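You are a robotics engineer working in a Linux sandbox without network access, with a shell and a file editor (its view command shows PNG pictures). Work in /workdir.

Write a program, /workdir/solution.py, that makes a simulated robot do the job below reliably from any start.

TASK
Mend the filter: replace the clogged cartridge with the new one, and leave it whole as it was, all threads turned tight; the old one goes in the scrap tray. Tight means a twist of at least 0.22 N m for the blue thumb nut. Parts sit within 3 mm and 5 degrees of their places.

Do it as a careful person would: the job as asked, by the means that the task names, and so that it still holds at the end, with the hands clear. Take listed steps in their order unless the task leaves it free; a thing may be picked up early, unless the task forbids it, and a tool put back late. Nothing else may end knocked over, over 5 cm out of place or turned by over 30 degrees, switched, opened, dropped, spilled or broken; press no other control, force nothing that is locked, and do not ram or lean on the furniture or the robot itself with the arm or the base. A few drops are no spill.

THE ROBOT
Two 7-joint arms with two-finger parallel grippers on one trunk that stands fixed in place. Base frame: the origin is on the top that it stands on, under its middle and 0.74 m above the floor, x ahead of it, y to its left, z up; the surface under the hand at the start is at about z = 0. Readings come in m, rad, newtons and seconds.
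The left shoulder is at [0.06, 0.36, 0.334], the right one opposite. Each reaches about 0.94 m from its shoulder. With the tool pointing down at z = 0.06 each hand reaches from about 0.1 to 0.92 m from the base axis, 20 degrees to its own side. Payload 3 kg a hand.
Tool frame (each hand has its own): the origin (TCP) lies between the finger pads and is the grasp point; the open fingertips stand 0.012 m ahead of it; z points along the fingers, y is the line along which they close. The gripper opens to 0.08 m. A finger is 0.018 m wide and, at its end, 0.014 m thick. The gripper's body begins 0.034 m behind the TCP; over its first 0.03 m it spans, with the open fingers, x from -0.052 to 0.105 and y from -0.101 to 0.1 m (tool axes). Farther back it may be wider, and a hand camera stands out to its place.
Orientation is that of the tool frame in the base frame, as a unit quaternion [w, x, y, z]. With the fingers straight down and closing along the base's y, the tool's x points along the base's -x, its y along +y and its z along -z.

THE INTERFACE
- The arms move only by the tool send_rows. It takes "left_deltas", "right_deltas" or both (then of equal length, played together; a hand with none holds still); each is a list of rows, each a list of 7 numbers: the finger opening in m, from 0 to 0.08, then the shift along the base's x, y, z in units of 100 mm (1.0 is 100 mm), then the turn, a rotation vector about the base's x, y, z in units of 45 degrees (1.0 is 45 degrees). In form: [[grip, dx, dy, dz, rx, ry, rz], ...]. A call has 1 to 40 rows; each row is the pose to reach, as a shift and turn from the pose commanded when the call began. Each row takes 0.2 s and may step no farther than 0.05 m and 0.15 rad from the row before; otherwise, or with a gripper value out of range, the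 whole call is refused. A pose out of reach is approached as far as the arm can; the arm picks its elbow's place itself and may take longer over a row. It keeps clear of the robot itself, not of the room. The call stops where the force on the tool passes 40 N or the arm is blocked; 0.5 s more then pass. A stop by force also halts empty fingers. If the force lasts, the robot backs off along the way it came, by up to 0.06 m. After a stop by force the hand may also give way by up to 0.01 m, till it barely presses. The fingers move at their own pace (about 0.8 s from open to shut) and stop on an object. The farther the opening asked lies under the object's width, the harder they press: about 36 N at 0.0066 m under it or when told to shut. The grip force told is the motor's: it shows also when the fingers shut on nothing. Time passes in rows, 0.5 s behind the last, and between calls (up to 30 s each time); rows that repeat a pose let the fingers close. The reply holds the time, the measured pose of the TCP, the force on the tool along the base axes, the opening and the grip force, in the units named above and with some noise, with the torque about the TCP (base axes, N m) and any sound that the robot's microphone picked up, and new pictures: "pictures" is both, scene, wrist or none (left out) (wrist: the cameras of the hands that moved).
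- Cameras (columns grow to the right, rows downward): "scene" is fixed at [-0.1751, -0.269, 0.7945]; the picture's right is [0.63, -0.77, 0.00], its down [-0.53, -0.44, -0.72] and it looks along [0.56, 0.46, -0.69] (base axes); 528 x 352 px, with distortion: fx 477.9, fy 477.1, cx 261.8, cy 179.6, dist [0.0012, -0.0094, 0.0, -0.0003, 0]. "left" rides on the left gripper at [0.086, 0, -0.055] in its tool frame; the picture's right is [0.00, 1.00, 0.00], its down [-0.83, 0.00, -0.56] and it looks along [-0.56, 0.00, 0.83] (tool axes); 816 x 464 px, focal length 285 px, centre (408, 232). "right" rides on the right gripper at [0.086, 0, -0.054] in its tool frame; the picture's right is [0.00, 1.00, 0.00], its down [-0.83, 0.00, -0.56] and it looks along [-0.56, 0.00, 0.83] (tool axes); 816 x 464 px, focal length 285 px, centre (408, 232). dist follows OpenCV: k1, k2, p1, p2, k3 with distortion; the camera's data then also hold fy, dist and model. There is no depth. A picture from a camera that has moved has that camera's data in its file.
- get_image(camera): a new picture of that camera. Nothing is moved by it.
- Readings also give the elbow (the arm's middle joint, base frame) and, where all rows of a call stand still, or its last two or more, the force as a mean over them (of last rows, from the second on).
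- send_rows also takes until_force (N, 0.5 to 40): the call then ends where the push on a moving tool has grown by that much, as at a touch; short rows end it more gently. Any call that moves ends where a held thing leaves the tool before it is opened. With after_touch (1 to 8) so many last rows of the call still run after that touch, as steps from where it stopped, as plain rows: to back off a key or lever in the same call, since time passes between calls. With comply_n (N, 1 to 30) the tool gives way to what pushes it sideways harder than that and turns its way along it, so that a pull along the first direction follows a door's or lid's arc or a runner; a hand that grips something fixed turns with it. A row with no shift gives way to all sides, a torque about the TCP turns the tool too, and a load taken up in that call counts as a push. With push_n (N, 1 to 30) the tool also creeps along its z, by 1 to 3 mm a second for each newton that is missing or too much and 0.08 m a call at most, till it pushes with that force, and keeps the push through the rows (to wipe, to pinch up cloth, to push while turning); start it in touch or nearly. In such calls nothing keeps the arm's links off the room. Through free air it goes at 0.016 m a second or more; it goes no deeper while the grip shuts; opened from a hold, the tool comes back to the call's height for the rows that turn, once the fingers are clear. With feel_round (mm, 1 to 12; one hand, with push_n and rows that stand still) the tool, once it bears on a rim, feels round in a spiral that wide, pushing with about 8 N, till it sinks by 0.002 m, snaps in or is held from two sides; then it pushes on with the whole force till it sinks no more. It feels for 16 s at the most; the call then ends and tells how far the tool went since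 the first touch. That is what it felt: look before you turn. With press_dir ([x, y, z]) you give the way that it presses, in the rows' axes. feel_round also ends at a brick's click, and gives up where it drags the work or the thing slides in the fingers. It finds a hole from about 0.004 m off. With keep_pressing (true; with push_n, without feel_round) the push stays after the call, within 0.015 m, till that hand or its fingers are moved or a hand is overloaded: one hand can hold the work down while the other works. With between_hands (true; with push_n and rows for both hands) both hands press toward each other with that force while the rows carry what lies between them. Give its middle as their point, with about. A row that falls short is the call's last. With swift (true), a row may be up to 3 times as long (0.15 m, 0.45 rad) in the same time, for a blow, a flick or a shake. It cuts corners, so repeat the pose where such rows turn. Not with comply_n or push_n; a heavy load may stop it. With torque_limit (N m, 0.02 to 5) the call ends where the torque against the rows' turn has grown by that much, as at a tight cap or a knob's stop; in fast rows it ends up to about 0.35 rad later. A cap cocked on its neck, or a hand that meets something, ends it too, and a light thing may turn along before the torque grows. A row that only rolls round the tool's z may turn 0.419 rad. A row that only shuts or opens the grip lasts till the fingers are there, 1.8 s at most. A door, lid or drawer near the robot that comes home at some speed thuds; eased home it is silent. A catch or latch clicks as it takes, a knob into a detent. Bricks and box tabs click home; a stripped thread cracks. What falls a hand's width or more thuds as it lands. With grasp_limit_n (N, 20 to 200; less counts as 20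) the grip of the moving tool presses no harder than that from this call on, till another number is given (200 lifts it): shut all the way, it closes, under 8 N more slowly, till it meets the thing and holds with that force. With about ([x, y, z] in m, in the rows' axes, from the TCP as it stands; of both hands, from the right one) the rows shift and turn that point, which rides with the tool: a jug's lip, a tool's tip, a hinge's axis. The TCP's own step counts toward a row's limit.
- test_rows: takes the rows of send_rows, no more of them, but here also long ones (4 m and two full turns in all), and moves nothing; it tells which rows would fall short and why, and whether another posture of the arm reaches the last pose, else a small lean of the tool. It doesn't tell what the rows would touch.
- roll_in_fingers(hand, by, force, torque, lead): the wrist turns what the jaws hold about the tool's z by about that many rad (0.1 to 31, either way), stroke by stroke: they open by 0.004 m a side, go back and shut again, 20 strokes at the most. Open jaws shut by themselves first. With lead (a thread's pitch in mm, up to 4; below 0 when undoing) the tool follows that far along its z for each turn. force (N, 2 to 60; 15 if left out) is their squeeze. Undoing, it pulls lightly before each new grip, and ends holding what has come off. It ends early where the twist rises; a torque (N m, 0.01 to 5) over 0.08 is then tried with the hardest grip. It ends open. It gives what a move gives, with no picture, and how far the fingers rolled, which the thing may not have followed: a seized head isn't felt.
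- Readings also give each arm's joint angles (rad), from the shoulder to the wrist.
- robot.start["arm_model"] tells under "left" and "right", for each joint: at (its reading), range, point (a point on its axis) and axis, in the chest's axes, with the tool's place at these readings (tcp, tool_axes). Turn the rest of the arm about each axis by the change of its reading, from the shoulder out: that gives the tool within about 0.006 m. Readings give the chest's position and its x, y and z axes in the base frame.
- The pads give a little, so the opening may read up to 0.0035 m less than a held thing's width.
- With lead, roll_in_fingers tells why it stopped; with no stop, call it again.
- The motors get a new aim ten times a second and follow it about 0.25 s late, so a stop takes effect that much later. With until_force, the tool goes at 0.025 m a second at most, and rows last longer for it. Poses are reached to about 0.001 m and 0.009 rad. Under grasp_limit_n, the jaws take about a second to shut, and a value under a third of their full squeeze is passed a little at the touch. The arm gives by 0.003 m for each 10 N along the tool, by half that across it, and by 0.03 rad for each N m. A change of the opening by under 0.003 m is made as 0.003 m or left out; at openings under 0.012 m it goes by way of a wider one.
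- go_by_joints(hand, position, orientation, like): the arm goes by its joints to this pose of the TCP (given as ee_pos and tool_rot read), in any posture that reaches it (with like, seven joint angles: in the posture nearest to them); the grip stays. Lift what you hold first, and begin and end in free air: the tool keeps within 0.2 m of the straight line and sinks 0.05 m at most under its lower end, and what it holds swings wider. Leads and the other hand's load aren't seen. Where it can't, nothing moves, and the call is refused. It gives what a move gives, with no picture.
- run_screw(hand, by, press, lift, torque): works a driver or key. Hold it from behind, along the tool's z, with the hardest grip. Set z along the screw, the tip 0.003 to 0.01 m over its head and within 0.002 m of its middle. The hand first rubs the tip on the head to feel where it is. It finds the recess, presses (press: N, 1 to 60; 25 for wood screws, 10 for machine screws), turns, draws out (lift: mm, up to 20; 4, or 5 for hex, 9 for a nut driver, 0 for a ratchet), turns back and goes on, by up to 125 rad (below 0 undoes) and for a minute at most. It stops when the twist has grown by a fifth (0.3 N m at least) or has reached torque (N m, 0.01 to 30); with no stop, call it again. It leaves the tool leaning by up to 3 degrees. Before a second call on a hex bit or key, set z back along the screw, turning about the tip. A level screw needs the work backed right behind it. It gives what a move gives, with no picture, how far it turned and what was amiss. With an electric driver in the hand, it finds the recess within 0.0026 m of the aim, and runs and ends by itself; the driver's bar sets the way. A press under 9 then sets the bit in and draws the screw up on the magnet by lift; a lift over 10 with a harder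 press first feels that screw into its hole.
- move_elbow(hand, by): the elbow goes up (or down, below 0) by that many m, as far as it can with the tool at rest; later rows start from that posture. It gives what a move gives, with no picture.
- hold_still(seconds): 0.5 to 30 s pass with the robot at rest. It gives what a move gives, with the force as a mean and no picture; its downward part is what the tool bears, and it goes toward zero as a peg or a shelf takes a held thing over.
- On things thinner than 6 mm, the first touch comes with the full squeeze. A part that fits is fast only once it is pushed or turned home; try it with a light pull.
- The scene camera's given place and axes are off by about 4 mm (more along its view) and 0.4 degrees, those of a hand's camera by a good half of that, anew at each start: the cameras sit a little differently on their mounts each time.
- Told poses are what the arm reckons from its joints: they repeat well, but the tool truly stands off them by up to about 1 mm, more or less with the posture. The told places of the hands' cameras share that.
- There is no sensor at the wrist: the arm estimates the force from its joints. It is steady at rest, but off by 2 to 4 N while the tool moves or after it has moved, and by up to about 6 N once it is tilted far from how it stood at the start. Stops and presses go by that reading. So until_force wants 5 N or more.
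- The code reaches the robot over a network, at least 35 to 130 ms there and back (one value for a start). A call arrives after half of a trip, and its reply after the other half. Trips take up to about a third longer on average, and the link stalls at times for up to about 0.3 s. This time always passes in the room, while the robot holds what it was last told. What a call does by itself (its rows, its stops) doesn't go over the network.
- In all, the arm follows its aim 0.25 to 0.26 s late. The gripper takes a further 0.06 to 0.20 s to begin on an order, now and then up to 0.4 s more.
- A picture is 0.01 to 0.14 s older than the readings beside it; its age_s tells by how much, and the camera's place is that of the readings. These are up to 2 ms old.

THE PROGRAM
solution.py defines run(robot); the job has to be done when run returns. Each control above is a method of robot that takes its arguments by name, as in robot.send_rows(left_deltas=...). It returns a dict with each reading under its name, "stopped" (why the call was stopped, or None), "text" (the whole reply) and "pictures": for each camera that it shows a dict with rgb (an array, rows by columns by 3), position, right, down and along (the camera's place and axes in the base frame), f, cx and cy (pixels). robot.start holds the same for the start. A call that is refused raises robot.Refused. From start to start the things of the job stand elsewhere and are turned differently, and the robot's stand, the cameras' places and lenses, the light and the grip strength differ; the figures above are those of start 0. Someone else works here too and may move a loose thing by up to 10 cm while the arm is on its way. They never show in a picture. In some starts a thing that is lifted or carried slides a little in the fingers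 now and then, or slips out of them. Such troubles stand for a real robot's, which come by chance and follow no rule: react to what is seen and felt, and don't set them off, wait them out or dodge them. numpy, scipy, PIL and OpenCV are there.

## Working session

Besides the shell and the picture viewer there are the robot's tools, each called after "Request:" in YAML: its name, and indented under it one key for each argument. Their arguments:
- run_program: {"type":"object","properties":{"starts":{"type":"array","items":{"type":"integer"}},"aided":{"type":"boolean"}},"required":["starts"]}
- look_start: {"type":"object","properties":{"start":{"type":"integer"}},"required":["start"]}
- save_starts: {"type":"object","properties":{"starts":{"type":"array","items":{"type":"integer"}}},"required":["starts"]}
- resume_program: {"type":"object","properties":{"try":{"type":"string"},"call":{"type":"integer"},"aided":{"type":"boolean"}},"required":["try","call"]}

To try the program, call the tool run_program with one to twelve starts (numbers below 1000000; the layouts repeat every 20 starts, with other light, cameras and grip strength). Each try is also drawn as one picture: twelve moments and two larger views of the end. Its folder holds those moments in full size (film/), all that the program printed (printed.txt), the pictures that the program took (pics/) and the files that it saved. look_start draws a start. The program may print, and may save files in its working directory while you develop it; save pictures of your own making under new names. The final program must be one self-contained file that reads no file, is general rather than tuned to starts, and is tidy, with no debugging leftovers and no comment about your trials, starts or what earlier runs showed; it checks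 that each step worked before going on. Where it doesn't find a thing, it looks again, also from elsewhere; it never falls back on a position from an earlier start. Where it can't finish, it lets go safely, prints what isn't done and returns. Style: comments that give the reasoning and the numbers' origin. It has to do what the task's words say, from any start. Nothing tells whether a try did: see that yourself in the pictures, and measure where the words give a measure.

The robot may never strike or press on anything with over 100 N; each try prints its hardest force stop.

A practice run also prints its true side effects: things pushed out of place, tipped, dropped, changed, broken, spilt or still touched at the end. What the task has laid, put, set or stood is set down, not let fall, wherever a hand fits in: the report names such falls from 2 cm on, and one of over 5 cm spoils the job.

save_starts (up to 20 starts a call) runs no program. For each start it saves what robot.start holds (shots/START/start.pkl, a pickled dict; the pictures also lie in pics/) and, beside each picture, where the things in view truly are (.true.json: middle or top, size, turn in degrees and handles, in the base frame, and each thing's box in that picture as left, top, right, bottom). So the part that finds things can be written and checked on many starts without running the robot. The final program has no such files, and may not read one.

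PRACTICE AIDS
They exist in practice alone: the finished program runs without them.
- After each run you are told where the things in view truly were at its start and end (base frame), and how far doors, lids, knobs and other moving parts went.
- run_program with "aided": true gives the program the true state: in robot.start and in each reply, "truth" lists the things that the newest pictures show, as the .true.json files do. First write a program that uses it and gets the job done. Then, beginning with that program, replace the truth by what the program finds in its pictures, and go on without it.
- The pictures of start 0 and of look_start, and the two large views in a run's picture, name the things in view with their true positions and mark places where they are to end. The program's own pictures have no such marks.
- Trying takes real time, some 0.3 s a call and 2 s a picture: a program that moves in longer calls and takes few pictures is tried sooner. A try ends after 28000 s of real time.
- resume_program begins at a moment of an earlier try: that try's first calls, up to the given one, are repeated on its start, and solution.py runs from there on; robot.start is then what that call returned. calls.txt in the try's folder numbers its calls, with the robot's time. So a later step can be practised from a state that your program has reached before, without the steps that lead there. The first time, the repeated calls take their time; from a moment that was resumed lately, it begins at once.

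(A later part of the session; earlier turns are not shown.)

```bash
cd /workdir; ls; ls dev; cat dev/mk.sh; cat dev/p1.py
```

```text
dev
pics
runs
shots
solution.py
start0
a.png
b.png
cal.pkl
common.py
core0.py
e1.py
e2.py
e3.py
e4.py
e5.py
e6.py
e7.py
e8.py
e9.py
lib0.py
lib1.py
m_left.png
m_right.png
m_scene.png
mk.sh
p1.py
p2.py
p3.py
t1.py
v1.py
v10.py
v11.py
v2.py
v3.py
v4.py
v5.py
v6.py
v7.py
v8.py
v9.py
vt.py
wrap.py
wrap2.py
cat dev/p1.py dev/p2.py dev/p3.py dev/wrap2.py $@ > solution.py; python -c "import solution"
"""Mend the water filter: take it apart, swap the cartridge, build it up again and tighten the nut.

The right hand does the work. Every thing is found by fitting its outline to the edges in the
hand camera's pictures, and every step is checked by sight or by touch before the next begins.
Lengths are in m, angles in rad, places in the base frame.
"""
from collections import namedtuple
from copy import copy

import cv2
import numpy as np
from scipy.spatial.transform import Rotation

UP = np.array([0., 0., 1.])

# ---------------------------------------------------------------- the things
# Sizes were measured in calibrated pictures. Heights count from the table, where z = 0.
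BOARD_HALF, BOARD_TOP = (.135, .31), .009
TRAY_HALF, TRAY_FLOOR, TRAY_RIM = (.065, .065), .013, .039
BASE_HALF, BASE_TOP = (.055, .075), .0225          # the filter head's base plate
CUP = [(.035, BASE_TOP), (.035, .065)]             # its blue cup, as (radius, height)
ROD_RADIUS, ROD_TOP = .004, .174                   # its threaded rod

# seat: height of the part's foot in the whole filter.
# grip: where the TCP holds it, from its top. The finger tips, 0.012 m ahead, stay off what is below.
# profile: its rims as (radius, height over its foot). marks: circles on its end faces, as
# (radius, height, the way that the face looks). tint: the range of its ln(red / blue).
Part = namedtuple('Part', 'name radius height seat grip profile marks tint')
CARTRIDGE = (.0205, .078, .059, .0045, ((.0205, 0), (.0205, .004), (.0205, .074), (.0205, .078)),
             ((.0077, .078, 1), (.0077, 0, -1)))
OLD = Part('clogged cartridge', *CARTRIDGE, (.25, 9))
NEW = Part('new cartridge', *CARTRIDGE, (-.35, .3))
PLATE = Part('pressure plate', .019, .012, .137, .0015, ((.0189, .0006), (.0189, .012)),
             ((.0042, .012, 1), (.0042, 0, -1)), (.4, 9))
DOME = Part('dome', .029, .097, .059, -.010, ((.0292, 0), (.0292, .093), (.0254, .097)),
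            ((.0047, .097, 1),), (-.6, .6))
NUT = Part('thumb nut', .018, .016, .156, -.002, ((.0174, .0052), (.0174, .016)),
           ((.0041, .016, 1), (.0041, 0, -1)), (-9, -.2))


def unit(v):
    return v / np.maximum(np.linalg.norm(v, axis=-1, keepdims=True), 1e-9)


def grid(*axes):
    """All combinations of the given values, one to a row."""
    return np.stack(np.meshgrid(*axes, indexing='ij'), -1).reshape(-1, len(axes))


def standing(part, xy, level):
    """A part's pose is its middle and its axis, which points to its top."""
    return np.r_[xy[:2], level + part.height / 2, UP]


def plan_axes(yaw):
    """The level axes of a thing that is turned by yaw."""
    c, s = np.cos(yaw), np.sin(yaw)
    return np.stack([c, s, 0 * c], -1), np.stack([-s, c, 0 * c], -1)


def within(xy, place, half, margin=0.):
    """Whether points lie inside the rectangle at place = (x, y, yaw), by the margin."""
    local = (xy[..., :2] - place[:2]) @ np.array(plan_axes(place[2]))[:, :2].T
    return np.all(np.abs(local) < np.array(half) - margin, -1)


# ---------------------------------------------------------------- outlines
# An outline is (points, tangents, which points face the eye). Leading axes count guesses.
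def turned_outline(profile, marks, foot, axis, eye, count):
    """The rims and the two contour lines of a convex body of revolution."""
    foot, axis = foot[..., None, :], axis[..., None, :]
    high = np.sum((eye - foot) * axis, -1, keepdims=True)
    side = eye - foot - high * axis
    far = np.linalg.norm(side, axis=-1, keepdims=True) + 1e-9
    front = side / far
    flank = np.cross(axis, front)
    pieces = []

    def circle(radius, height, n):
        angle = (np.arange(n)[:, None] + .5) * 2 * np.pi / n
        cos, sin = np.cos(angle), np.sin(angle)
        points = foot + height * axis + radius * (cos * front + sin * flank)
        return points, cos * flank - sin * front, far * cos - radius, high - height + 0 * cos

    corners = [(0, profile[0][1]), *profile, (0, profile[-1][1])]
    for below, rim, above in zip(corners, corners[1:], corners[2:]):
        points, tangents, out, up = circle(*rim, count)
        faces = [(b[1] - a[1]) * out > (b[0] - a[0]) * up for a, b in ((below, rim), (rim, above))]
        pieces.append((points, tangents, faces[0] | faces[1]))
        radius, length = rim[0], above[1] - rim[1]
        n = round(count * length / radius / 8) if above[0] == radius else 0
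        heights = rim[1] + length * (np.arange(n)[:, None] + .5) / max(n, 1)
        cos = np.minimum(radius / far, 1)
        for sin in (np.sqrt(1 - cos ** 2), -np.sqrt(1 - cos ** 2)):
            points = foot + heights * axis + radius * (cos * front + sin * flank)
            pieces.append((points, axis + 0 * points, far + 0 * heights > radius))
    for radius, height, way in marks:
        points, tangents, _, up = circle(radius, height, count // 3)
        pieces.append((points, tangents, way * up > 0))
    points, tangents, shown = (np.concatenate(column, -2) for column in zip(*pieces))
    return points, tangents, shown[..., 0]


def rectangle_outline(place, half, height, count):
    middle = (place * [1, 1, 0] + height * UP)[..., None, :]
    u, v = plan_axes(place[..., 2:])
    along = np.linspace(-.9, .9, count)[:, None]
    points = [middle + along * half[0] * u + side * half[1] * v for side in (-1, 1)]
    points += [middle + side * half[0] * u + along * half[1] * v for side in (-1, 1)]
    points = np.concatenate(points, -2)
    tangents = np.repeat(np.concatenate([u, u, v, v], -2), count, -2)
    return points, tangents, np.ones(points.shape[:-1], bool)


def part_model(part):
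    def model(pose, eye, count):
        axis = unit(pose[..., 3:])
        return turned_outline(part.profile, part.marks, pose[..., :3] - axis * part.height / 2, axis, eye, count)
    return model


def head_model(*parts):
    """The filter head at (x, y, yaw), with these parts seated on it."""
    def model(place, eye, count):
        foot = place * [1, 1, 0]
        axis = UP + 0 * foot
        pieces = [rectangle_outline(place, BASE_HALF, BASE_TOP, count // 2),
                  turned_outline(CUP, (), foot, axis, eye, count)]
        pieces += [turned_outline(p.profile, (), foot + p.seat * UP, axis, eye, count) for p in parts]
        points, tangents, shown = zip(*pieces)
        return np.concatenate(points, -2), np.concatenate(tangents, -2), np.concatenate(shown, -1)
    return model


def board_model(place, eye, count):
    return rectangle_outline(place, BOARD_HALF, BOARD_TOP, count)


def tray_model(place, eye, count):
    return rectangle_outline(place, TRAY_HALF, TRAY_RIM, count // 2)


# ---------------------------------------------------------------- pictures
class View:
    """A picture of the hand camera. mount corrects the camera's told place and axes (6 numbers)."""

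    def __init__(self, picture, tcp, rotation, opening, mount):
        self.picture = picture
        self.centre = np.array([picture['cx'], picture['cy']]) - .5
        self.remount(mount)
        # Ratios of colours hardly change in the arm's shadow, so they count for more than
        # brightness. The 20 keeps the grain of dark pixels down.
        red, green, blue = np.moveaxis(np.log(picture['rgb'].astype(np.float32) + 20), 2, 0)
        self.tints = red - blue
        tone = cv2.GaussianBlur(np.dstack([.2 * (red + green + blue), red - green, green - blue]), (0, 0), .9)
        self.slopes = cv2.Scharr(tone, -1, 1, 0) / 32, cv2.Scharr(tone, -1, 0, 1) / 32
        self.grain = float(np.median(np.linalg.norm(np.dstack(self.slopes), axis=2)))
        self.free = np.zeros(red.shape, np.uint8)
        self.free[2:-2, 2:-2] = 1
        # The fingers, as (distance from the pad's face, z) in the tool frame.
        finger = ((.0005, .013), (.016, .013), (.0005, -.012), (.04, -.04), (.012, -.04))
        for side in (-1, 1):
            corners = [(x, side * (opening / 2 + y), z) for x in (-.011, .011) for y, z in finger]
            self.hide(tcp + np.array(corners) @ rotation.T)

    def remount(self, mount):
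        told = np.column_stack([self.picture[key] for key in ('right', 'down', 'along')])
        self.eye = self.picture['position'] + told @ mount[:3]
        self.axes = told @ Rotation.from_rotvec(mount[3:]).as_matrix()

    def pixels(self, points):
        local = (points - self.eye) @ self.axes
        return local[..., :2] / np.maximum(local[..., 2:], .005) * self.picture['f'] + self.centre

    def cells(self, pixels):
        rows, columns = self.free.shape
        return (np.clip(pixels[..., 1] + .5, 0, rows - 1).astype(int),
                np.clip(pixels[..., 0] + .5, 0, columns - 1).astype(int))

    def patch(self, points):
        """The pixels that the convex hull of these points covers."""
        mask = np.zeros_like(self.free)
        return cv2.fillConvexPoly(mask, cv2.convexHull(self.pixels(points).round().astype(np.int32)), 1) > 0

    def hide(self, points):
        self.free[self.patch(points)] = 0

    def tint(self, points):
        inside = self.tints[self.patch(points) & (self.free > 0)]
        return float(np.median(inside)) if inside.size else np.nan

    def trace(self, points, tangents):
        """An outline's pixels and its normals in the picture."""
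        pixels = self.pixels(points)
        return pixels, unit(self.pixels(points + tangents * 1e-3) - pixels)[..., ::-1] * [1, -1]

    def directions(self, blur):
        """Each pixel's edge direction, as (cos, sin) of twice its angle; grain averages out to 0."""
        xx, yy, xy = (np.sum(self.slopes[i] * self.slopes[j], 2) for i, j in ((0, 0), (1, 1), (0, 1)))
        field = np.dstack([xx - yy, 2 * xy]) / (xx + yy + (3 * self.grain) ** 2)[..., None]
        return cv2.GaussianBlur(field, (0, 0), blur)

    def edges(self, pixels, normals, reach):
        """How far along each normal the best edge lies, and how clear it is (0 to 1)."""
        offsets = np.arange(-reach - .5, reach + .51, .5)
        normals = normals[:, None]
        tangents = normals[..., ::-1] * [1, -1]
        dx = dy = 0
        for shift in (-1.5, 0, 1.5):
            at = (pixels[:, None] + offsets[:, None] * normals + shift * tangents).astype(np.float32)
            dx = dx + cv2.remap(self.slopes[0], at, None, cv2.INTER_LINEAR) / 3
            dy = dy + cv2.remap(self.slopes[1], at, None, cv2.INTER_LINEAR) / 3
        across, along = (np.linalg.norm(dx * d[..., :1] + dy * d[..., 1:], axis=2) for d in (normals, tangents))
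        before, here, after = across[:, :-2], across[:, 1:-1], across[:, 2:]
        peak = (here >= before) & (here > after)
        # An edge that runs more than 27 degrees (1 in 2) off the outline is another thing's.
        clear = peak * np.maximum(here ** 2 - 4 * along[:, 1:-1] ** 2, 0) / (here ** 2 + (2 * self.grain) ** 2)
        exact = offsets[1:-1] + peak * .25 * (after - before) / np.maximum(2 * here - before - after, 1e-9)
        best = np.arange(len(pixels)), np.argmax(clear * np.sqrt(here) * np.exp(-(offsets[1:-1] / reach) ** 2), 1)
        return exact[best], clear[best]


def scan(view, model, guesses, blur, keep):
    """The few guesses, unlike each other, whose outlines run best along the picture's edges."""
    field, scores = view.directions(blur), []
    for chunk in np.array_split(guesses, 1 + len(guesses) // 500):
        points, tangents, shown = model(chunk, view.eye, 16)
        pixels, normals = view.trace(points, tangents)
        cells = view.cells(pixels)
        seen, edge = shown & (view.free[cells] > 0), field[cells]
        nx, ny = normals[..., 0], normals[..., 1]
        match = edge[..., 0] * (nx * nx - ny * ny) + edge[..., 1] * 2 * nx * ny
        scores.append(np.sum(match * seen, 1) / np.maximum(seen.sum(1), .7 * shown.sum(1) + 1))
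    scores, best = np.concatenate(scores), []
    while len(best) < keep and scores.max() > 0:
        best.append(guesses[scores.argmax()])
        scores[np.linalg.norm(guesses[:, :3] - best[-1][:3], axis=1) < .009] = 0
    return best


def refine(views, model, guess, spread, reaches=(5, 3, 2, 1.5), free_mount=False):
    """Pull an outline onto the nearest edges, by robust least squares.

    spread says how far each number of the guess may be off, reaches how many pixels each round
    looks. With free_mount the last 6 numbers are the camera's mount. Returns the numbers and the
    fit's quality: the share of the outline that lies on a clear edge.
    """
    guess, spread = np.array(guess, float), np.array(spread, float)
    x, nudges = guess, np.diag(spread) / 100

    def outline(x, view):
        if free_mount:
            view.remount(x[-6:])
        return model(x[:-6] if free_mount else x, view.eye, 48)

    for reach in reaches:
        table, total = [], 0
        for view in views:
            moved = np.array([view.pixels(outline(x + nudge, view)[0]) for nudge in nudges])
            points, tangents, shown = outline(x, view)
            pixels, normals = view.trace(points, tangents)
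            seen = shown & (view.free[view.cells(pixels)] > 0)
            total += shown.sum()
            if seen.any():
                slopes = np.sum((moved - pixels) * normals, 2).T * 100
                table.append(np.column_stack([slopes[seen], *view.edges(pixels[seen], normals[seen], reach)]))
        if not table:
            return x, 0.
        table = np.vstack(table)
        slopes, gaps, clear = table[:, :-2], table[:, -2], table[:, -1]
        step = np.zeros(len(x))
        for tolerance in (reach, reach / 2, reach / 3, reach / 3, reach / 3):
            weighted = slopes.T * clear / (1 + ((gaps - slopes @ step) / tolerance) ** 2) ** 2
            step = np.linalg.solve(weighted @ slopes + np.eye(len(x)), weighted @ gaps + (guess - x) / spread)
        x = x + step * spread
    return x, float(clear @ np.exp(-(gaps - slopes @ step) ** 2 / 2) / max(len(gaps), .6 * total))


def best_fit(views, model, guesses, spread):
    fits = [refine(views, model, guess, spread) for guess in guesses]
    return max(fits, key=lambda fit: fit[1], default=(None, 0.))


def hull(part, pose, shrink=1.):
    """Points on a part's side and axis, 0.02 m apart at the most."""
    axis = unit(pose[3:])
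    across = unit(np.cross(axis, UP if abs(axis[2]) < .9 else [1., 0, 0]))
    angle = np.arange(12)[:, None] * np.pi / 6
    ring = np.vstack([np.cos(angle) * across + np.sin(angle) * np.cross(axis, across), np.zeros(3)])
    along = np.linspace(-.5, .5, 2 + int(part.height / .02))[:, None, None] * part.height * axis
    return pose[:3] + shrink * (along + part.radius * ring).reshape(-1, 3)
```

```bash
cd /workdir; cat dev/p2.py
```

```text
# ---------------------------------------------------------------- the hand's shape and reach
SHOULDER = np.array([.06, -.36, .334])
OPEN = .08
DOWN = np.diag([-1., 1., -1.])         # the tool's axes with the fingers straight down
WRIST_STOPS = (-3.648, 2.077)          # the last joint's range, from the arm model
YAWS = np.radians(np.arange(-180, 180, 15))


class Setback(Exception):
    """A step didn't work out. The job takes stock and goes on from what it finds."""


def wrap(angle):
    return (angle + np.pi) % (2 * np.pi) - np.pi


def bearing(point):
    return np.arctan2(point[..., 1] - SHOULDER[1], point[..., 0] - SHOULDER[0])


def tool_axes(yaw, tilt=0., sway=0.):
    """Fingers down, tilted about their closing line (camera side up), swayed across it, then turned."""
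    yaw, tilt, sway = np.broadcast_arrays(yaw, tilt, sway)
    lean = Rotation.from_rotvec(np.stack([sway, tilt, 0 * yaw], -1))
    return (Rotation.from_rotvec(yaw[..., None] * UP) * lean).as_matrix() @ DOWN


def tool_angles(axes):
    """The inverse of tool_axes: (yaw, tilt, sway)."""
    whole = Rotation.from_matrix(axes @ DOWN)
    yaw = wrap(2 * np.arctan2(*whole.as_quat().T[2:]))
    sway, tilt, _ = (Rotation.from_rotvec(-yaw[..., None] * UP) * whole).as_rotvec().T
    return np.array([yaw, tilt, sway])


def in_base(hold, tcp, axes):
    """A pose that is given in the tool frame, in the base frame."""
    return np.concatenate([tcp + hold[..., :3] @ axes.T, hold[..., 3:] @ axes.T], -1)


def in_tool(pose, tcp, axes):
    return np.r_[(pose[:3] - tcp) @ axes, pose[3:] @ axes]


def hand_boxes(opening):
    """The finger pads, the fingers and the gripper's body, as corners (low, high) in the tool frame."""
    half = opening / 2
    return np.array([[(-.009, -half - .016, -.012), (.009, half + .016, .012)],
                     [(-.012, -half - .032, -.034), (.012, half + .032, -.012)],
                     [(-.052, -.101, -.26), (.105, .101, -.034)]])


def hand_corners(opening):
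    return np.vstack([grid(*box.T) for box in hand_boxes(opening)])


def wrist_place(tcp, axes):
    """The wrist lies 0.207 m behind the TCP and 0.088 m off the tool's axis (arm model)."""
    along = axes[..., 2]
    back = SHOULDER - tcp
    return tcp - .207 * along + .088 * unit(back - np.sum(back * along, -1, keepdims=True) * along)


def reachable(tcp, axes):
    """Whether the arm can hold these poses, and lift the hand from there to above the rod."""
    spans = [np.linalg.norm(wrist_place(tcp + lift * UP, axes) - SHOULDER, axis=-1) for lift in (0, .08, .16)]
    # The elbow's stops leave the wrist 0.235 to 0.69 m from the shoulder. The last joint stands
    # at the bearing less the yaw, give or take 0.5 rad.
    middle, half_range = np.mean(WRIST_STOPS), np.ptp(WRIST_STOPS) / 2
    off_middle = np.abs(wrap(bearing(tcp) - tool_angles(axes)[0] - middle))
    return (np.min(spans, 0) > .235) & (np.max(spans, 0) < .692) & (off_middle < half_range - .5)


class Arm:
    """One arm: its latest readings, and the pose that it was last sent to (aim, aim_axes)."""

    def __init__(self, robot, side):
        self.robot, self.side, self.grip = robot, side, OPEN
        self.read(robot.start)
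        self.aim, self.aim_axes = self.tcp, self.axes

    def read(self, reply):
        def value(name):
            return np.array(reply[f'{self.side}_{name}'], float)

        self.tcp = value('ee_pos')
        self.axes = Rotation.from_quat(np.roll(value('tool_rot'), -1)).as_matrix()
        self.force, self.torque = value('contact_force'), value('torque')
        self.opening, self.wrist = float(value('gripper_width')), value('joint angles')[6]

    def send(self, shifts, turns, **options):
        rows = np.column_stack([np.full(len(shifts), self.grip), np.divide(shifts, .1), np.divide(turns, np.pi / 4)])
        reply = self.robot.send_rows(**{f'{self.side}_deltas': rows.tolist()}, pictures='none', **options)
        self.read(reply)
        stop = reply['stopped']
        if stop and 'asked' in stop and 'until_force' in options and np.abs(turns).max() < .02:
            way = unit(shifts[-1])    # after a touch the aim stays on the rows' line
            self.aim = self.aim + way * ((self.tcp - self.aim) @ way)
        elif stop or 'push_n' in options:
            self.aim, self.aim_axes = self.tcp, self.axes
        else:
            self.aim = self.aim + shifts[-1]
            self.aim_axes = Rotation.from_rotvec(turns[-1]).as_matrix() @ self.aim_axes
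        if stop and 'asked' not in stop and 'push_n' not in options:
            raise Setback(stop)
        if self.grip == 0 and self.opening < .02:    # the narrowest part is 0.033 m wide
            raise Setback('the fingers are empty')
        return bool(stop)

    def move(self, tcp, axes=None, step=.035, rest=0, **options):
        """Go straight to a pose, by step a row. Returns whether a touch ended the move."""
        start, angles = self.aim, tool_angles(self.aim_axes)
        change = np.zeros(3) if axes is None else wrap(tool_angles(axes) - angles)
        if abs(change[0]) > .3:    # turn the long way round where the short way meets the wrist's stop
            wrist = self.wrist + wrap(bearing(tcp) - bearing(start)) - change[0]
            middle = np.mean(WRIST_STOPS)
            change[0] += 2 * np.pi * np.round((wrist - middle) / (2 * np.pi))
        count = int(np.ceil(max(np.linalg.norm(tcp - start) / step, np.linalg.norm(change) / .12, 1)))
        shares = np.minimum(np.arange(1, count + rest + 1) / count, 1)
        rows = 40 if np.linalg.norm(change) < 2.8 else 23    # a call's turn stays under half a turn
        for part in np.array_split(shares[:, None], -(-len(shares) // rows)):
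            turns = Rotation.from_matrix(tool_axes(*(angles + change * part).T) @ self.aim_axes.T).as_rotvec()
            if self.send(start + (tcp - start) * part - self.aim, turns, **options):
                return True
        return False

    def go(self, tcp, axes=None, **options):
        """A move through free air, which has to arrive."""
        if self.move(tcp, axes, **options):
            raise Setback('the hand met something on its way')
        astray = Rotation.from_matrix(self.axes @ self.aim_axes.T).magnitude()
        if np.linalg.norm(self.tcp - tcp) > .008 or astray > .06:
            self.aim, self.aim_axes = self.tcp, self.axes
            raise Setback('the arm fell short')

    def rise(self, height, **options):
        self.go(np.r_[self.aim[:2], height], **options)

    def lower(self, tcp):
        """Go down among the things. Watching the force keeps the speed under 0.025 m/s."""
        self.go(tcp, step=.005, until_force=10)

    def settle(self, tcp, axes):
        """Make up for the part of a millimetre by which the joints' friction leaves the tool off."""
        for _ in range(2):
            astray = Rotation.from_matrix(self.axes @ axes.T).magnitude()
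            if np.linalg.norm((self.tcp - tcp)[:2]) > .0003 or astray > .004:
                self.aim, self.aim_axes = self.tcp, self.axes
                self.go(tcp, axes, step=.002, rest=1)

    def roll(self, angle, rise=0., pace=.41, **options):
        """Turn the upright tool about its own axis, anticlockwise as seen from above."""
        count = int(np.ceil(abs(angle) / pace)) or 1
        shares = np.arange(1, count + 1)[:, None] / count
        return self.send(shares * rise * UP, shares * -angle * self.aim_axes[:, 2], **options)

    def jaws(self, opening):
        self.grip = min(opening, OPEN)
        self.send(np.zeros((1, 3)), np.zeros((1, 3)))


# ---------------------------------------------------------------- what stands where
class Bench:
    """What has been seen: the board, tray and head as (x, y, yaw), and the parts' poses."""

    def __init__(self):
        self.board = self.tray = self.head = None
        self.stack = [OLD, PLATE, DOME, NUT]    # the parts on the rod, from the lowest up
        self.poses = {}                         # has no entry for a part that is held or missing

    def move_head(self, place):
        self.head = place
        for part in self.stack:
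            self.poses.setdefault(part, standing(part, place, part.seat))[:2] = place[:2]

    def without(self, part):
        """The bench as it will be once that part is lifted."""
        other = copy(self)
        other.poses = {p: pose for p, pose in self.poses.items() if p is not part}
        other.stack = [p for p in self.stack if p is not part]
        return other

    def level(self, xy):
        """The height of what a thing would rest on at these places."""
        inside = [within(xy, *area) for area in
                  ((self.head, BASE_HALF), (self.tray, TRAY_HALF), (self.board, BOARD_HALF))]
        return np.select(inside, [BASE_TOP, TRAY_FLOOR, BOARD_TOP], 0.)

    def head_shapes(self):
        """The head's base plate, pipes, cup and rod, each as the points of a convex shape."""
        def post(radius, top):
            return hull(NUT._replace(radius=radius, height=top), np.r_[self.head[:2], top / 2, UP])

        pipes = [rectangle_outline(self.head, (.012, .075), height, 8)[0] for height in (.03, .055)]
        return [rectangle_outline(self.head, BASE_HALF, BASE_TOP, 12)[0], np.vstack(pipes),
                post(*CUP[1]), post(ROD_RADIUS, ROD_TOP)]

    def obstacles(self, without=(), at_rod=False):
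        """Points on all that the hand has to miss. At the rod, a part's grip height keeps it off that."""
        at_rod = at_rod or any(part in self.stack for part in without)
        shapes = self.head_shapes()[:3 if at_rod else 4]
        shapes += [hull(part, pose) for part, pose in self.poses.items()
                   if part not in without and not (at_rod and part in self.stack)]
        return np.vstack(shapes + [rectangle_outline(self.tray, TRAY_HALF, TRAY_RIM, 12)[0]])

    def room(self, tcp, axes, opening, obstacles):
        """The hand's least clearance at each of these poses; below 0 where it can't be."""
        corners = tcp[:, None] + hand_corners(opening) @ axes.swapaxes(1, 2)
        x, y, z = np.moveaxis(corners, 2, 0)
        wrist = wrist_place(tcp, axes)
        # The leaflet leans back from 0.17 m behind the board's middle, up to the wall at 0.36 m;
        # another wall may stand at y = -0.52. The wrist's housing is 0.075 m in radius.
        behind = self.board[0] + np.minimum(.17 + .7 * z, .36) - x
        above = z - self.level(corners)
        room = np.min([behind.min(1), y.min(1) + .52, 2 * above[:, 8:].min(1), wrist[:, 2] - .1], 0)
        room[(above.min(1) < .0005) | ~reachable(tcp, axes)] = -1
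        for rows in np.array_split(np.flatnonzero(room > 0), 1 + len(room) // 200):
            local = (obstacles - tcp[rows, None]) @ axes[rows]
            gaps = [np.linalg.norm(local - np.clip(local, *box), axis=2) for box in hand_boxes(opening)]
            gaps.append(np.linalg.norm(obstacles - wrist[rows, None], axis=2) - .075)
            room[rows] = np.minimum(room[rows], np.min(gaps, (0, 2), initial=1))
        return room

    def in_tray(self, part):
        if part not in self.poses:
            return False
        points = hull(part, self.poses[part])
        return within(points, self.tray, TRAY_HALF, -.002).all() and points[:, 2].min() < TRAY_FLOOR + .008


# ---------------------------------------------------------------- planning
# A hold is a part's pose in the tool frame. The fingers always close across the part's axis.
Plan = namedtuple('Plan', 'tcp axes')
TILTS = np.radians(np.arange(-90, 91, 7.5))
LEAST_ROOM = .003     # the pictures and the arm are each good to about 1 mm
AMPLE_ROOM = .025
GRIP_DEPTH = .012     # how far from its end a long part is held when it lies


def gape(part):
    """The opening with which the fingers go round a part."""
    return min(OPEN, 2 * part.radius + .022)


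def upright_tilt(hold):
    """The tool's tilt at which a held part stands upright."""
    return np.arctan2(hold[3], -hold[5])


def grasps(bench, part, obstacles):
    """All the grips of a part for which the hand has room, best first, as (plan, hold)."""
    pose, options = bench.poses[part], []
    for end in (1, -1):
        axis = end * pose[3:]
        across = unit(np.cross(UP, axis)) if abs(axis[2]) < .99 else unit(np.cross(axis, [1., 0, 0]))
        spin, tilt = grid(YAWS, TILTS).T
        axes = np.column_stack([np.cross(across, axis), across, axis]) @ tool_axes(spin, tilt)
        axes = axes[axes[:, 2, 2] < -.48]    # at most 61 degrees from straight down
        along = part.height / 2 + part.grip if axis[2] > .9 else max(0, part.height / 2 - GRIP_DEPTH)
        tcp = np.tile(pose[:3] + along * axis, (len(axes), 1))
        # Tilted fingers reach lower: grip that much higher, by 5 mm at the most.
        lowest = tcp[:, 2] + (axes[:, 2] @ hand_corners(gape(part))[:8].T).min(1)
        tcp[:, 2] += np.clip(hull(part, pose)[:, 2].min() + .0015 - lowest, 0, .005)
        room = bench.room(tcp, axes, gape(part), obstacles)
        yaw, tilt, sway = tool_angles(axes)
        score = np.minimum(room, AMPLE_ROOM) - .002 * np.abs(yaw) - .02 * np.sqrt(np.hypot(tilt, 2 * sway))
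        seen = np.r_[pose[:3], pose[3:] if part in (DOME, NUT) else axis]    # the others have no top end
        options += [(score[i], Plan(tcp[i], axes[i]), in_tool(seen, tcp[i], axes[i]))
                    for i in np.flatnonzero(room > LEAST_ROOM)]
    return [option[1:] for option in sorted(options, key=lambda option: -option[0])]


def placement(bench, part, hold, into_tray=False, lying=False, keep_clear=()):
    """The best plan for setting a held part down, or None."""
    tilt = upright_tilt(hold)
    if lying:
        tilt = min(wrap(tilt + np.array([-1, 1]) * np.pi / 2), key=abs)
    if abs(tilt) > np.radians(64):
        return None
    area, half = (bench.tray, TRAY_HALF) if into_tray else (bench.board, BOARD_HALF)
    extent = (np.hypot(part.radius, part.height / 2) if lying else part.radius) + .014
    offsets = grid(*(np.arange(-(n := (h - extent) // .012), n + 1) * .012 for h in half))
    spots = area[:2] + offsets @ np.array(plan_axes(area[2]))[:, :2]
    level = TRAY_FLOOR if into_tray else BOARD_TOP
    obstacles = bench.obstacles()
    gaps = np.linalg.norm(spots[:, None] - np.vstack([obstacles, *keep_clear])[:, :2], axis=2).min(1) - extent
    free = (bench.level(spots) == level) & (gaps > 0)
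    if not free.any():
        return None
    index, yaw = grid(np.flatnonzero(free), YAWS).T
    spots, gaps = spots[index.astype(int)], gaps[index.astype(int)]
    middles = np.column_stack([spots, np.full(len(spots), level + (part.radius if lying else part.height / 2))])
    axes = tool_axes(yaw, tilt)
    tcp = middles - axes @ hold[:3]
    room = bench.room(tcp, axes, gape(part), obstacles)
    if lying and not into_tray:    # it is laid down so that it can be stood up next
        top = axes @ hold[3:]
        grip = middles + top * max(0, part.height / 2 - GRIP_DEPTH)
        leaning = tool_axes(np.arctan2(top[:, 1], top[:, 0]), np.pi / 4)
        room = np.minimum(room, bench.room(grip + .003 * UP, leaning, gape(part), obstacles))
    home = bench.tray if into_tray else bench.head
    score = np.minimum(np.minimum(room, gaps), AMPLE_ROOM) - .002 * np.abs(yaw) - .03 * np.hypot(*(spots - home[:2]).T)
    score -= .1 * np.maximum(spots[:, 0] - bench.board[0] - .06, 0)    # rather not next to the leaflet
    best = np.argmax(np.where(room > LEAST_ROOM, score, -1))
    return Plan(tcp[best], axes[best]) if room[best] > LEAST_ROOM else None


def footprint(plan):
    """Points that cover the hand's body at a pose."""
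    return plan.tcp + grid(np.linspace(-.052, .105, 7), np.linspace(-.1, .1, 9), [-.034]) @ plan.axes.T
```

```bash
cd /workdir; sed -n 1,330p dev/p3.py
```

```text
# ---------------------------------------------------------------- looking
SEEN = .33    # fit quality: a thing that is there scores 0.45 or more, chance 0.25 or less


def end_shift(part, pose, other):
    """How far a part's ends lie from where they were."""
    swing = (unit(pose[3:]) - unit(other[3:])) * part.height / 2
    return max(np.linalg.norm(pose[:3] - other[:3] + side * swing) for side in (-1, 1))


def track(part, views, pose, least=SEEN):
    """The exact pose of a part that rests within a few mm of pose, or None."""
    swing = .03 if abs(pose[5]) < .9 else 1e-4
    found, quality = refine(views, part_model(part), pose, (.003, .003, .001, swing, swing, swing))
    return np.r_[found[:3], unit(found[3:])] if quality > least else None


class Eyes:
    """Finds the things with the right hand's camera and keeps the bench up to date."""

    def __init__(self, hand, bench):
        self.hand, self.arm, self.bench = hand, hand.arm, bench
        self.mount = np.zeros(6)

    def look(self):
        reply = self.arm.robot.get_image(camera=self.arm.side)
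        opening = self.arm.opening + (.005 if self.hand.part else 0)    # the pads give round a held part
        return View(reply['pictures'][self.arm.side], self.arm.tcp, self.arm.axes, opening, self.mount)

    def look_at(self, point, height=.21, yaw=0.):
        """Look down on a point, from as near above it as the upright hand gets (0.32 to 0.72 m out)."""
        out = np.hypot(*(point[:2] - SHOULDER[:2]))
        tcp = np.r_[SHOULDER[:2] + (point[:2] - SHOULDER[:2]) * np.clip(out, .32, .72) / out, height]
        if out > .75 or out < .29:    # the camera looks 34 degrees ahead: turn it toward the point
            yaw = bearing(point) + (0 if out > .75 else 2.8)
        yaw = bearing(tcp) - np.clip(wrap(bearing(tcp) - yaw + .8) - .8, -3.1, 1.55)
        self.hand.travel(Plan(tcp, tool_axes(yaw)))
        return self.look()

    def lookouts(self, first=None):
        """Pictures from above a likely place, then of the whole board from three sides."""
        if first is not None:
            yield self.look_at(first, .26)
        along = plan_axes(self.bench.board[2])[1][:2]
        for turn in (0, 1.6, 3.0):
            for offset in (-.1, .1, -.25, .28):
                point = self.bench.board[:2] + offset * along
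                yield self.look_at(point, .32, bearing(point) + turn - .8)

    def flat_guesses(self, step):
        """Places on the board and up to 0.13 m round it, short of the wall."""
        xy = grid(np.arange(.08, .7, step), np.arange(-.55, .75, step))
        return xy[within(xy, self.bench.board, BOARD_HALF, -.13)]

    def survey(self):
        """Find the board and the whole filter on it, and calibrate the camera on the filter."""
        guesses = grid(np.arange(.2, .55, .01), np.arange(-.3, .45, .01), np.arange(-.35, .36, .035))
        for y in (.09, -.05, .25):
            self.arm.go(np.array([.3, y, .33]), tool_axes(0.), rest=1)
            view = self.look()
            board, quality = best_fit([view], board_model, scan(view, board_model, guesses, 4, 8), (.01, .01, .03))
            if quality > SEEN:
                break
        else:
            raise Setback('the board is not to be seen')
        self.bench.board = board
        self.find_head(view)
        self.calibrate()
        view.remount(self.mount)
        self.bench.board = refine([view], board_model, board, (.003, .003, .01))[0]
        self.find_tray(view)

    def calibrate(self):
        """The camera sits up to some mm off its told place. Pictures of one thing from opposite
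        sides and two heights show by how much, since the error turns with the hand."""
        head, model = self.bench.head, head_model(DOME, NUT)
        views = [self.look_at(head, height, bearing(head) + turn)
                 for height, turn in ((.3, -1.5), (.3, 1.6), (.205, 1.6), (.205, .05), (.205, -1.5))]
        found, _ = refine(views, model, np.r_[head, np.zeros(6)], [.005, .005, .03] + [.003] * 3 + [.005] * 3,
                          (14, 11, 9, 7, 5, 4, 3, 2, 1.5, 1.5), free_mount=True)
        if min(refine([view], model, found[:3], [1e-5] * 3, [1.5])[1] for view in views) < SEEN:
            raise Setback('the pictures of the filter disagree')
        self.mount = found[3:]
        self.bench.move_head(found[:3])

    def find_flat(self, name, model, last, view, yaws, tint=None):
        """Find the head or the tray: where it was last, else anywhere, else from elsewhere."""
        def views():
            yield view
            yield from self.lookouts(last)

        for view in views():
            if last is not None:
                place, quality = refine([view], model, last, (.003, .003, .03))
                if quality > SEEN:
                    return place
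            xy = self.flat_guesses(.007)
            guesses = np.vstack([np.column_stack([xy, np.full(len(xy), yaw)]) for yaw in yaws])
            place, quality = best_fit([view], model, scan(view, model, guesses, 2.2, 6), (.005, .005, .1))
            if quality > SEEN and (tint is None or view.tint(model(place, view.eye, 8)[0]) > tint):
                return place
        raise Setback(f'the {name} is not to be seen')

    def head_as_seen(self):
        stack = self.bench.stack
        return head_model(*stack[2:] or stack)    # the dome blurs what is in it

    def find_head(self, view):
        yaws = np.radians(np.arange(-90, 90, 7.5))
        self.bench.move_head(self.find_flat('filter', self.head_as_seen(), self.bench.head, view, yaws))

    def find_tray(self, view):
        yaws = np.radians(np.arange(-45, 45, 7.5))
        self.bench.tray = self.find_flat('tray', tray_model, self.bench.tray, view, yaws, tint=.6)    # it is red

    def on_rod(self, part, view):
        """The pose of a part that sits on the rod at any height, or None."""
        model, head = part_model(part), self.bench.head
        guesses = np.array([standing(part, head, foot) for foot in np.arange(part.seat - .002, ROD_TOP, .001)])
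        pose, quality = best_fit([view], model, scan(view, model, guesses, 2, 3),
                                 (.0005, .0005, .003, .003, .003, 1e-4))
        low, high = part.tint
        if quality > SEEN and low < view.tint(hull(part, pose, .8)) < high:
            return np.r_[pose[:3], UP]
        return None

    def hide_others(self, view, part, nearer_than=np.inf):
        shapes = self.bench.head_shapes() + [hull(p, pose) for p, pose in self.bench.poses.items() if p is not part]
        for points in shapes:
            if np.linalg.norm(points - view.eye, axis=1).min() < nearer_than:
                view.hide(points)

    def candidates(self, part, view):
        """Poses, best first, at which a part may stand or lie in this picture."""
        self.hide_others(view, part)
        model, fits = part_model(part), []
        lying = plan_axes(np.radians(np.arange(0, 180, 12)))[0]
        for step, height, axes in ((.0035, part.height / 2, [UP]), (.005, part.radius, lying)):
            xy = self.flat_guesses(step)
            middles = np.column_stack([xy, self.bench.level(xy) + height])
            middles = middles[view.free[view.cells(view.pixels(middles))] > 0]
            middles = middles[np.linalg.norm(middles - view.eye, axis=1) < .48]    # farther off it is too small
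            if len(middles):
                guesses = np.vstack([np.hstack([middles, np.tile(axis, (len(middles), 1))]) for axis in axes])
                fits += [refine([view], model, guess, (.004, .004, .003, .1, .1, .1))
                         for guess in scan(view, model, guesses, 1.6, 6)]
        low, high = part.tint
        return [pose for pose, quality in sorted(fits, key=lambda fit: -fit[1])
                if quality > SEEN - .05 and low < view.tint(hull(part, pose, .8)) < high]

    def confirm(self, part, guess):
        """Take a closer look at a candidate from two sides. Returns its pose, or None."""
        views = [self.look_at(guess, yaw=bearing(guess) + turn) for turn in (-.8, .9)]
        for view in views:
            self.hide_others(view, part, np.linalg.norm(guess[:3] - view.eye) - part.radius)
        either_way = [np.r_[guess[:3], way * unit(guess[3:])] for way in (1, -1)]
        fits = [refine(views, part_model(part), pose, (.005, .005, .004, .1, .1, .1), (9, 7, 5, 3, 2, 1.5))
                for pose in either_way]
        pose, quality = max(fits, key=lambda fit: fit[1])
        if quality < SEEN:
            return None
        axis = unit(pose[3:])
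        if part not in (DOME, NUT) and axis[2] < 0:
            axis = -axis
        if abs(axis[2]) > .99:    # within 8 degrees of standing or 4 of lying, it does so exactly
            axis = UP * np.sign(axis[2])
        elif abs(axis[2]) < .07:
            axis = unit(axis * [1, 1, 0])
        return np.r_[pose[:3], axis]

    def search(self, part, last):
        """Look for a part that isn't where it was: first on the rod, then all over the bench."""
        bench = self.bench
        if last is not None and np.hypot(*(last[:2] - bench.head[:2])) < .06:
            pose = self.on_rod(part, self.look_at(bench.head))
            if pose is not None:
                bench.poses[part] = pose
                bench.stack.append(part)
                return
        for view in self.lookouts(last):
            for guess in self.candidates(part, view)[:2]:
                pose = self.confirm(part, guess)
                if pose is not None:
                    bench.poses[part] = pose
                    return

    def check_hold(self):
        """See how the held part really sits in the fingers, for it may have slid. Returns the picture."""
        view, arm, part, hold = self.look(), self.arm, self.hand.part, self.hand.hold

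        def model(held, eye, count):
            return part_model(part)(in_base(held, arm.tcp, arm.axes), eye, count)

        swings = Rotation.from_rotvec(np.radians(np.arange(-30, 31, 3))[:, None] * [0, 1, 0])
        swung = np.hstack([swings.apply(hold[:3]), swings.apply(hold[3:])])
        slides = grid(np.arange(-.008, .0081, .002), [0], np.arange(-.006, .018, .002), [0], [0], [0])
        guesses = (swung[:, None] + slides).reshape(-1, 6)
        found, quality = best_fit([view], model, [hold, *scan(view, model, guesses, 3, 2)],
                                  (.003, .0003, .003, .05, .003, .05))
        if quality > SEEN - .05:
            if end_shift(part, found, hold) < .0015:    # both are good to about 0.5 mm: use their mean
                found = (found + hold) / 2
            self.hand.hold = np.r_[found[:3], unit(found[3:])]
        if part is not DOME:
            view.hide(hull(part, self.hand.pose()))
        return view


# ---------------------------------------------------------------- handling
class Hand:
    """The right hand, and the part that it holds."""

    def __init__(self, robot):
        self.arm = Arm(robot, 'right')
        self.part = self.hold = None

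    def pose(self):
        return in_base(self.hold, self.arm.tcp, self.arm.axes)

    def foot_height(self):
        return hull(self.part, self.pose())[:, 2].min()

    def clear_height(self, axes):
        """The TCP's height at which the hand and its load pass 0.015 m over the rod."""
        points = hand_corners(OPEN)
        if self.part:
            points = np.vstack([points, hull(self.part, self.hold)])
        return ROD_TOP + .015 - (points @ axes[2]).min()

    def travel(self, plan):
        """Go up, and across to above the plan's place."""
        arm = self.arm
        yaws, tilts, sways = np.transpose([tool_angles(arm.aim_axes), tool_angles(plan.axes)])
        legs = [plan]
        if np.hypot(tilts, sways).max() > .3 and abs(yaws[1] - yaws[0]) > .8:
            # A tilted hand would sweep a wide circle: turn it upright, half way and well within reach.
            out = (arm.aim + plan.tcp) / 2 - SHOULDER
            middle = SHOULDER + out * np.clip(np.hypot(*out[:2]), .4, .62) / np.hypot(*out[:2])
            legs = [Plan(middle, tool_axes(yaw)) for yaw in yaws] + legs
        height = max(self.clear_height(axes) for axes in [arm.aim_axes] + [leg.axes for leg in legs])
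        if arm.aim[2] < height - .005:
            arm.rise(height, step=.02)
        if not self.part:
            arm.grip = OPEN
        for leg in legs:
            arm.go(np.r_[leg.tcp[:2], max(height, plan.tcp[2])], leg.axes, rest=int(leg is plan))

    def carrying(self, middle, axis, yaw):
        """The plan that brings the held part's middle and axis there, with the tool at about that yaw."""
        axes = tool_axes(yaw, np.arctan2(self.hold[3], -self.hold[5]))
        swing = np.cross(axes @ self.hold[3:], axis)
        axes = Rotation.from_rotvec(swing).as_matrix() @ axes
        return Plan(middle - axes @ self.hold[:3], axes)

    def let_go(self):
        """Open the fingers round the part and draw them up from it. Returns the part's pose."""
        part, pose = self.part, self.pose()
        self.part = self.hold = None
        self.arm.jaws(gape(part))
        self.arm.rise(self.arm.aim[2] + .03, step=.01)
        return pose


# ---------------------------------------------------------------- the job
WHOLE = [NEW, PLATE, DOME, NUT]
THREAD_START = .163            # the nut's foot, where it lies loose on the rod's thread
STROKE = np.radians(300)       # of the wrist's 328 degrees
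STROKE_RISE = .00104           # an M8 thread's pitch of 1.25 mm, over one stroke
TIGHT = .45                    # N m: twice what is asked, as the reading is rough; the head turns at 0.7
MOST_STEPS = 45                # the job takes 14 steps when nothing goes wrong


class Job:
    def __init__(self, robot):
        self.robot, self.bench, self.hand = robot, Bench(), Hand(robot)
        self.arm, self.eyes = self.hand.arm, Eyes(self.hand, self.bench)
        self.sound = 0           # how many parts of WHOLE have been seen to sit right
        self.missing = {NEW: None}    # parts to look for, each with the place where it was last
        self.doubt = False       # whether things may have moved since they were seen

    # ------------------------------------------------------------ the order of the work
    def run(self):
        self.make_room()
        for _ in range(MOST_STEPS):
            try:
                if self.step():
                    return True
            except Setback as why:
                print(f'Setback: {why}.')
                self.doubt = True
        return False

    def step(self):
        """Do the one thing that the state of the work calls for. Returns True when all is done."""
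        bench, stack = self.bench, self.bench.stack
        if bench.tray is None:
            self.eyes.survey()
        elif self.doubt:
            self.take_stock()
        elif self.missing:
            self.find_missing()
        elif stack == WHOLE[:self.sound + 1] and len(stack) > self.sound and self.finish(stack[-1]):
            self.sound += 1
        elif len(stack) > self.sound:
            self.take_off(stack[-1])
        elif not bench.in_tray(OLD):
            self.scrap()
        elif self.sound < len(WHOLE):
            self.put_on(WHOLE[self.sound])
        else:
            self.look_over(OLD)
            return bench.in_tray(OLD)
        return False

    def make_room(self):
        """Both hands come down from under the shelf; the left one waits beside the board."""
        left = Arm(self.robot, 'left')
        try:
            for arm in (left, self.arm):
                arm.rise(.32)
            for place in ((.44, .36, .32), (.36, .68, .32)):
                left.go(np.array(place))
        except Setback as why:
            print(f'Setback: {why}.')

    def take_stock(self):
        """After a setback: free the hand, then see again where everything is."""
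        hand, arm, bench = self.hand, self.arm, self.bench
```

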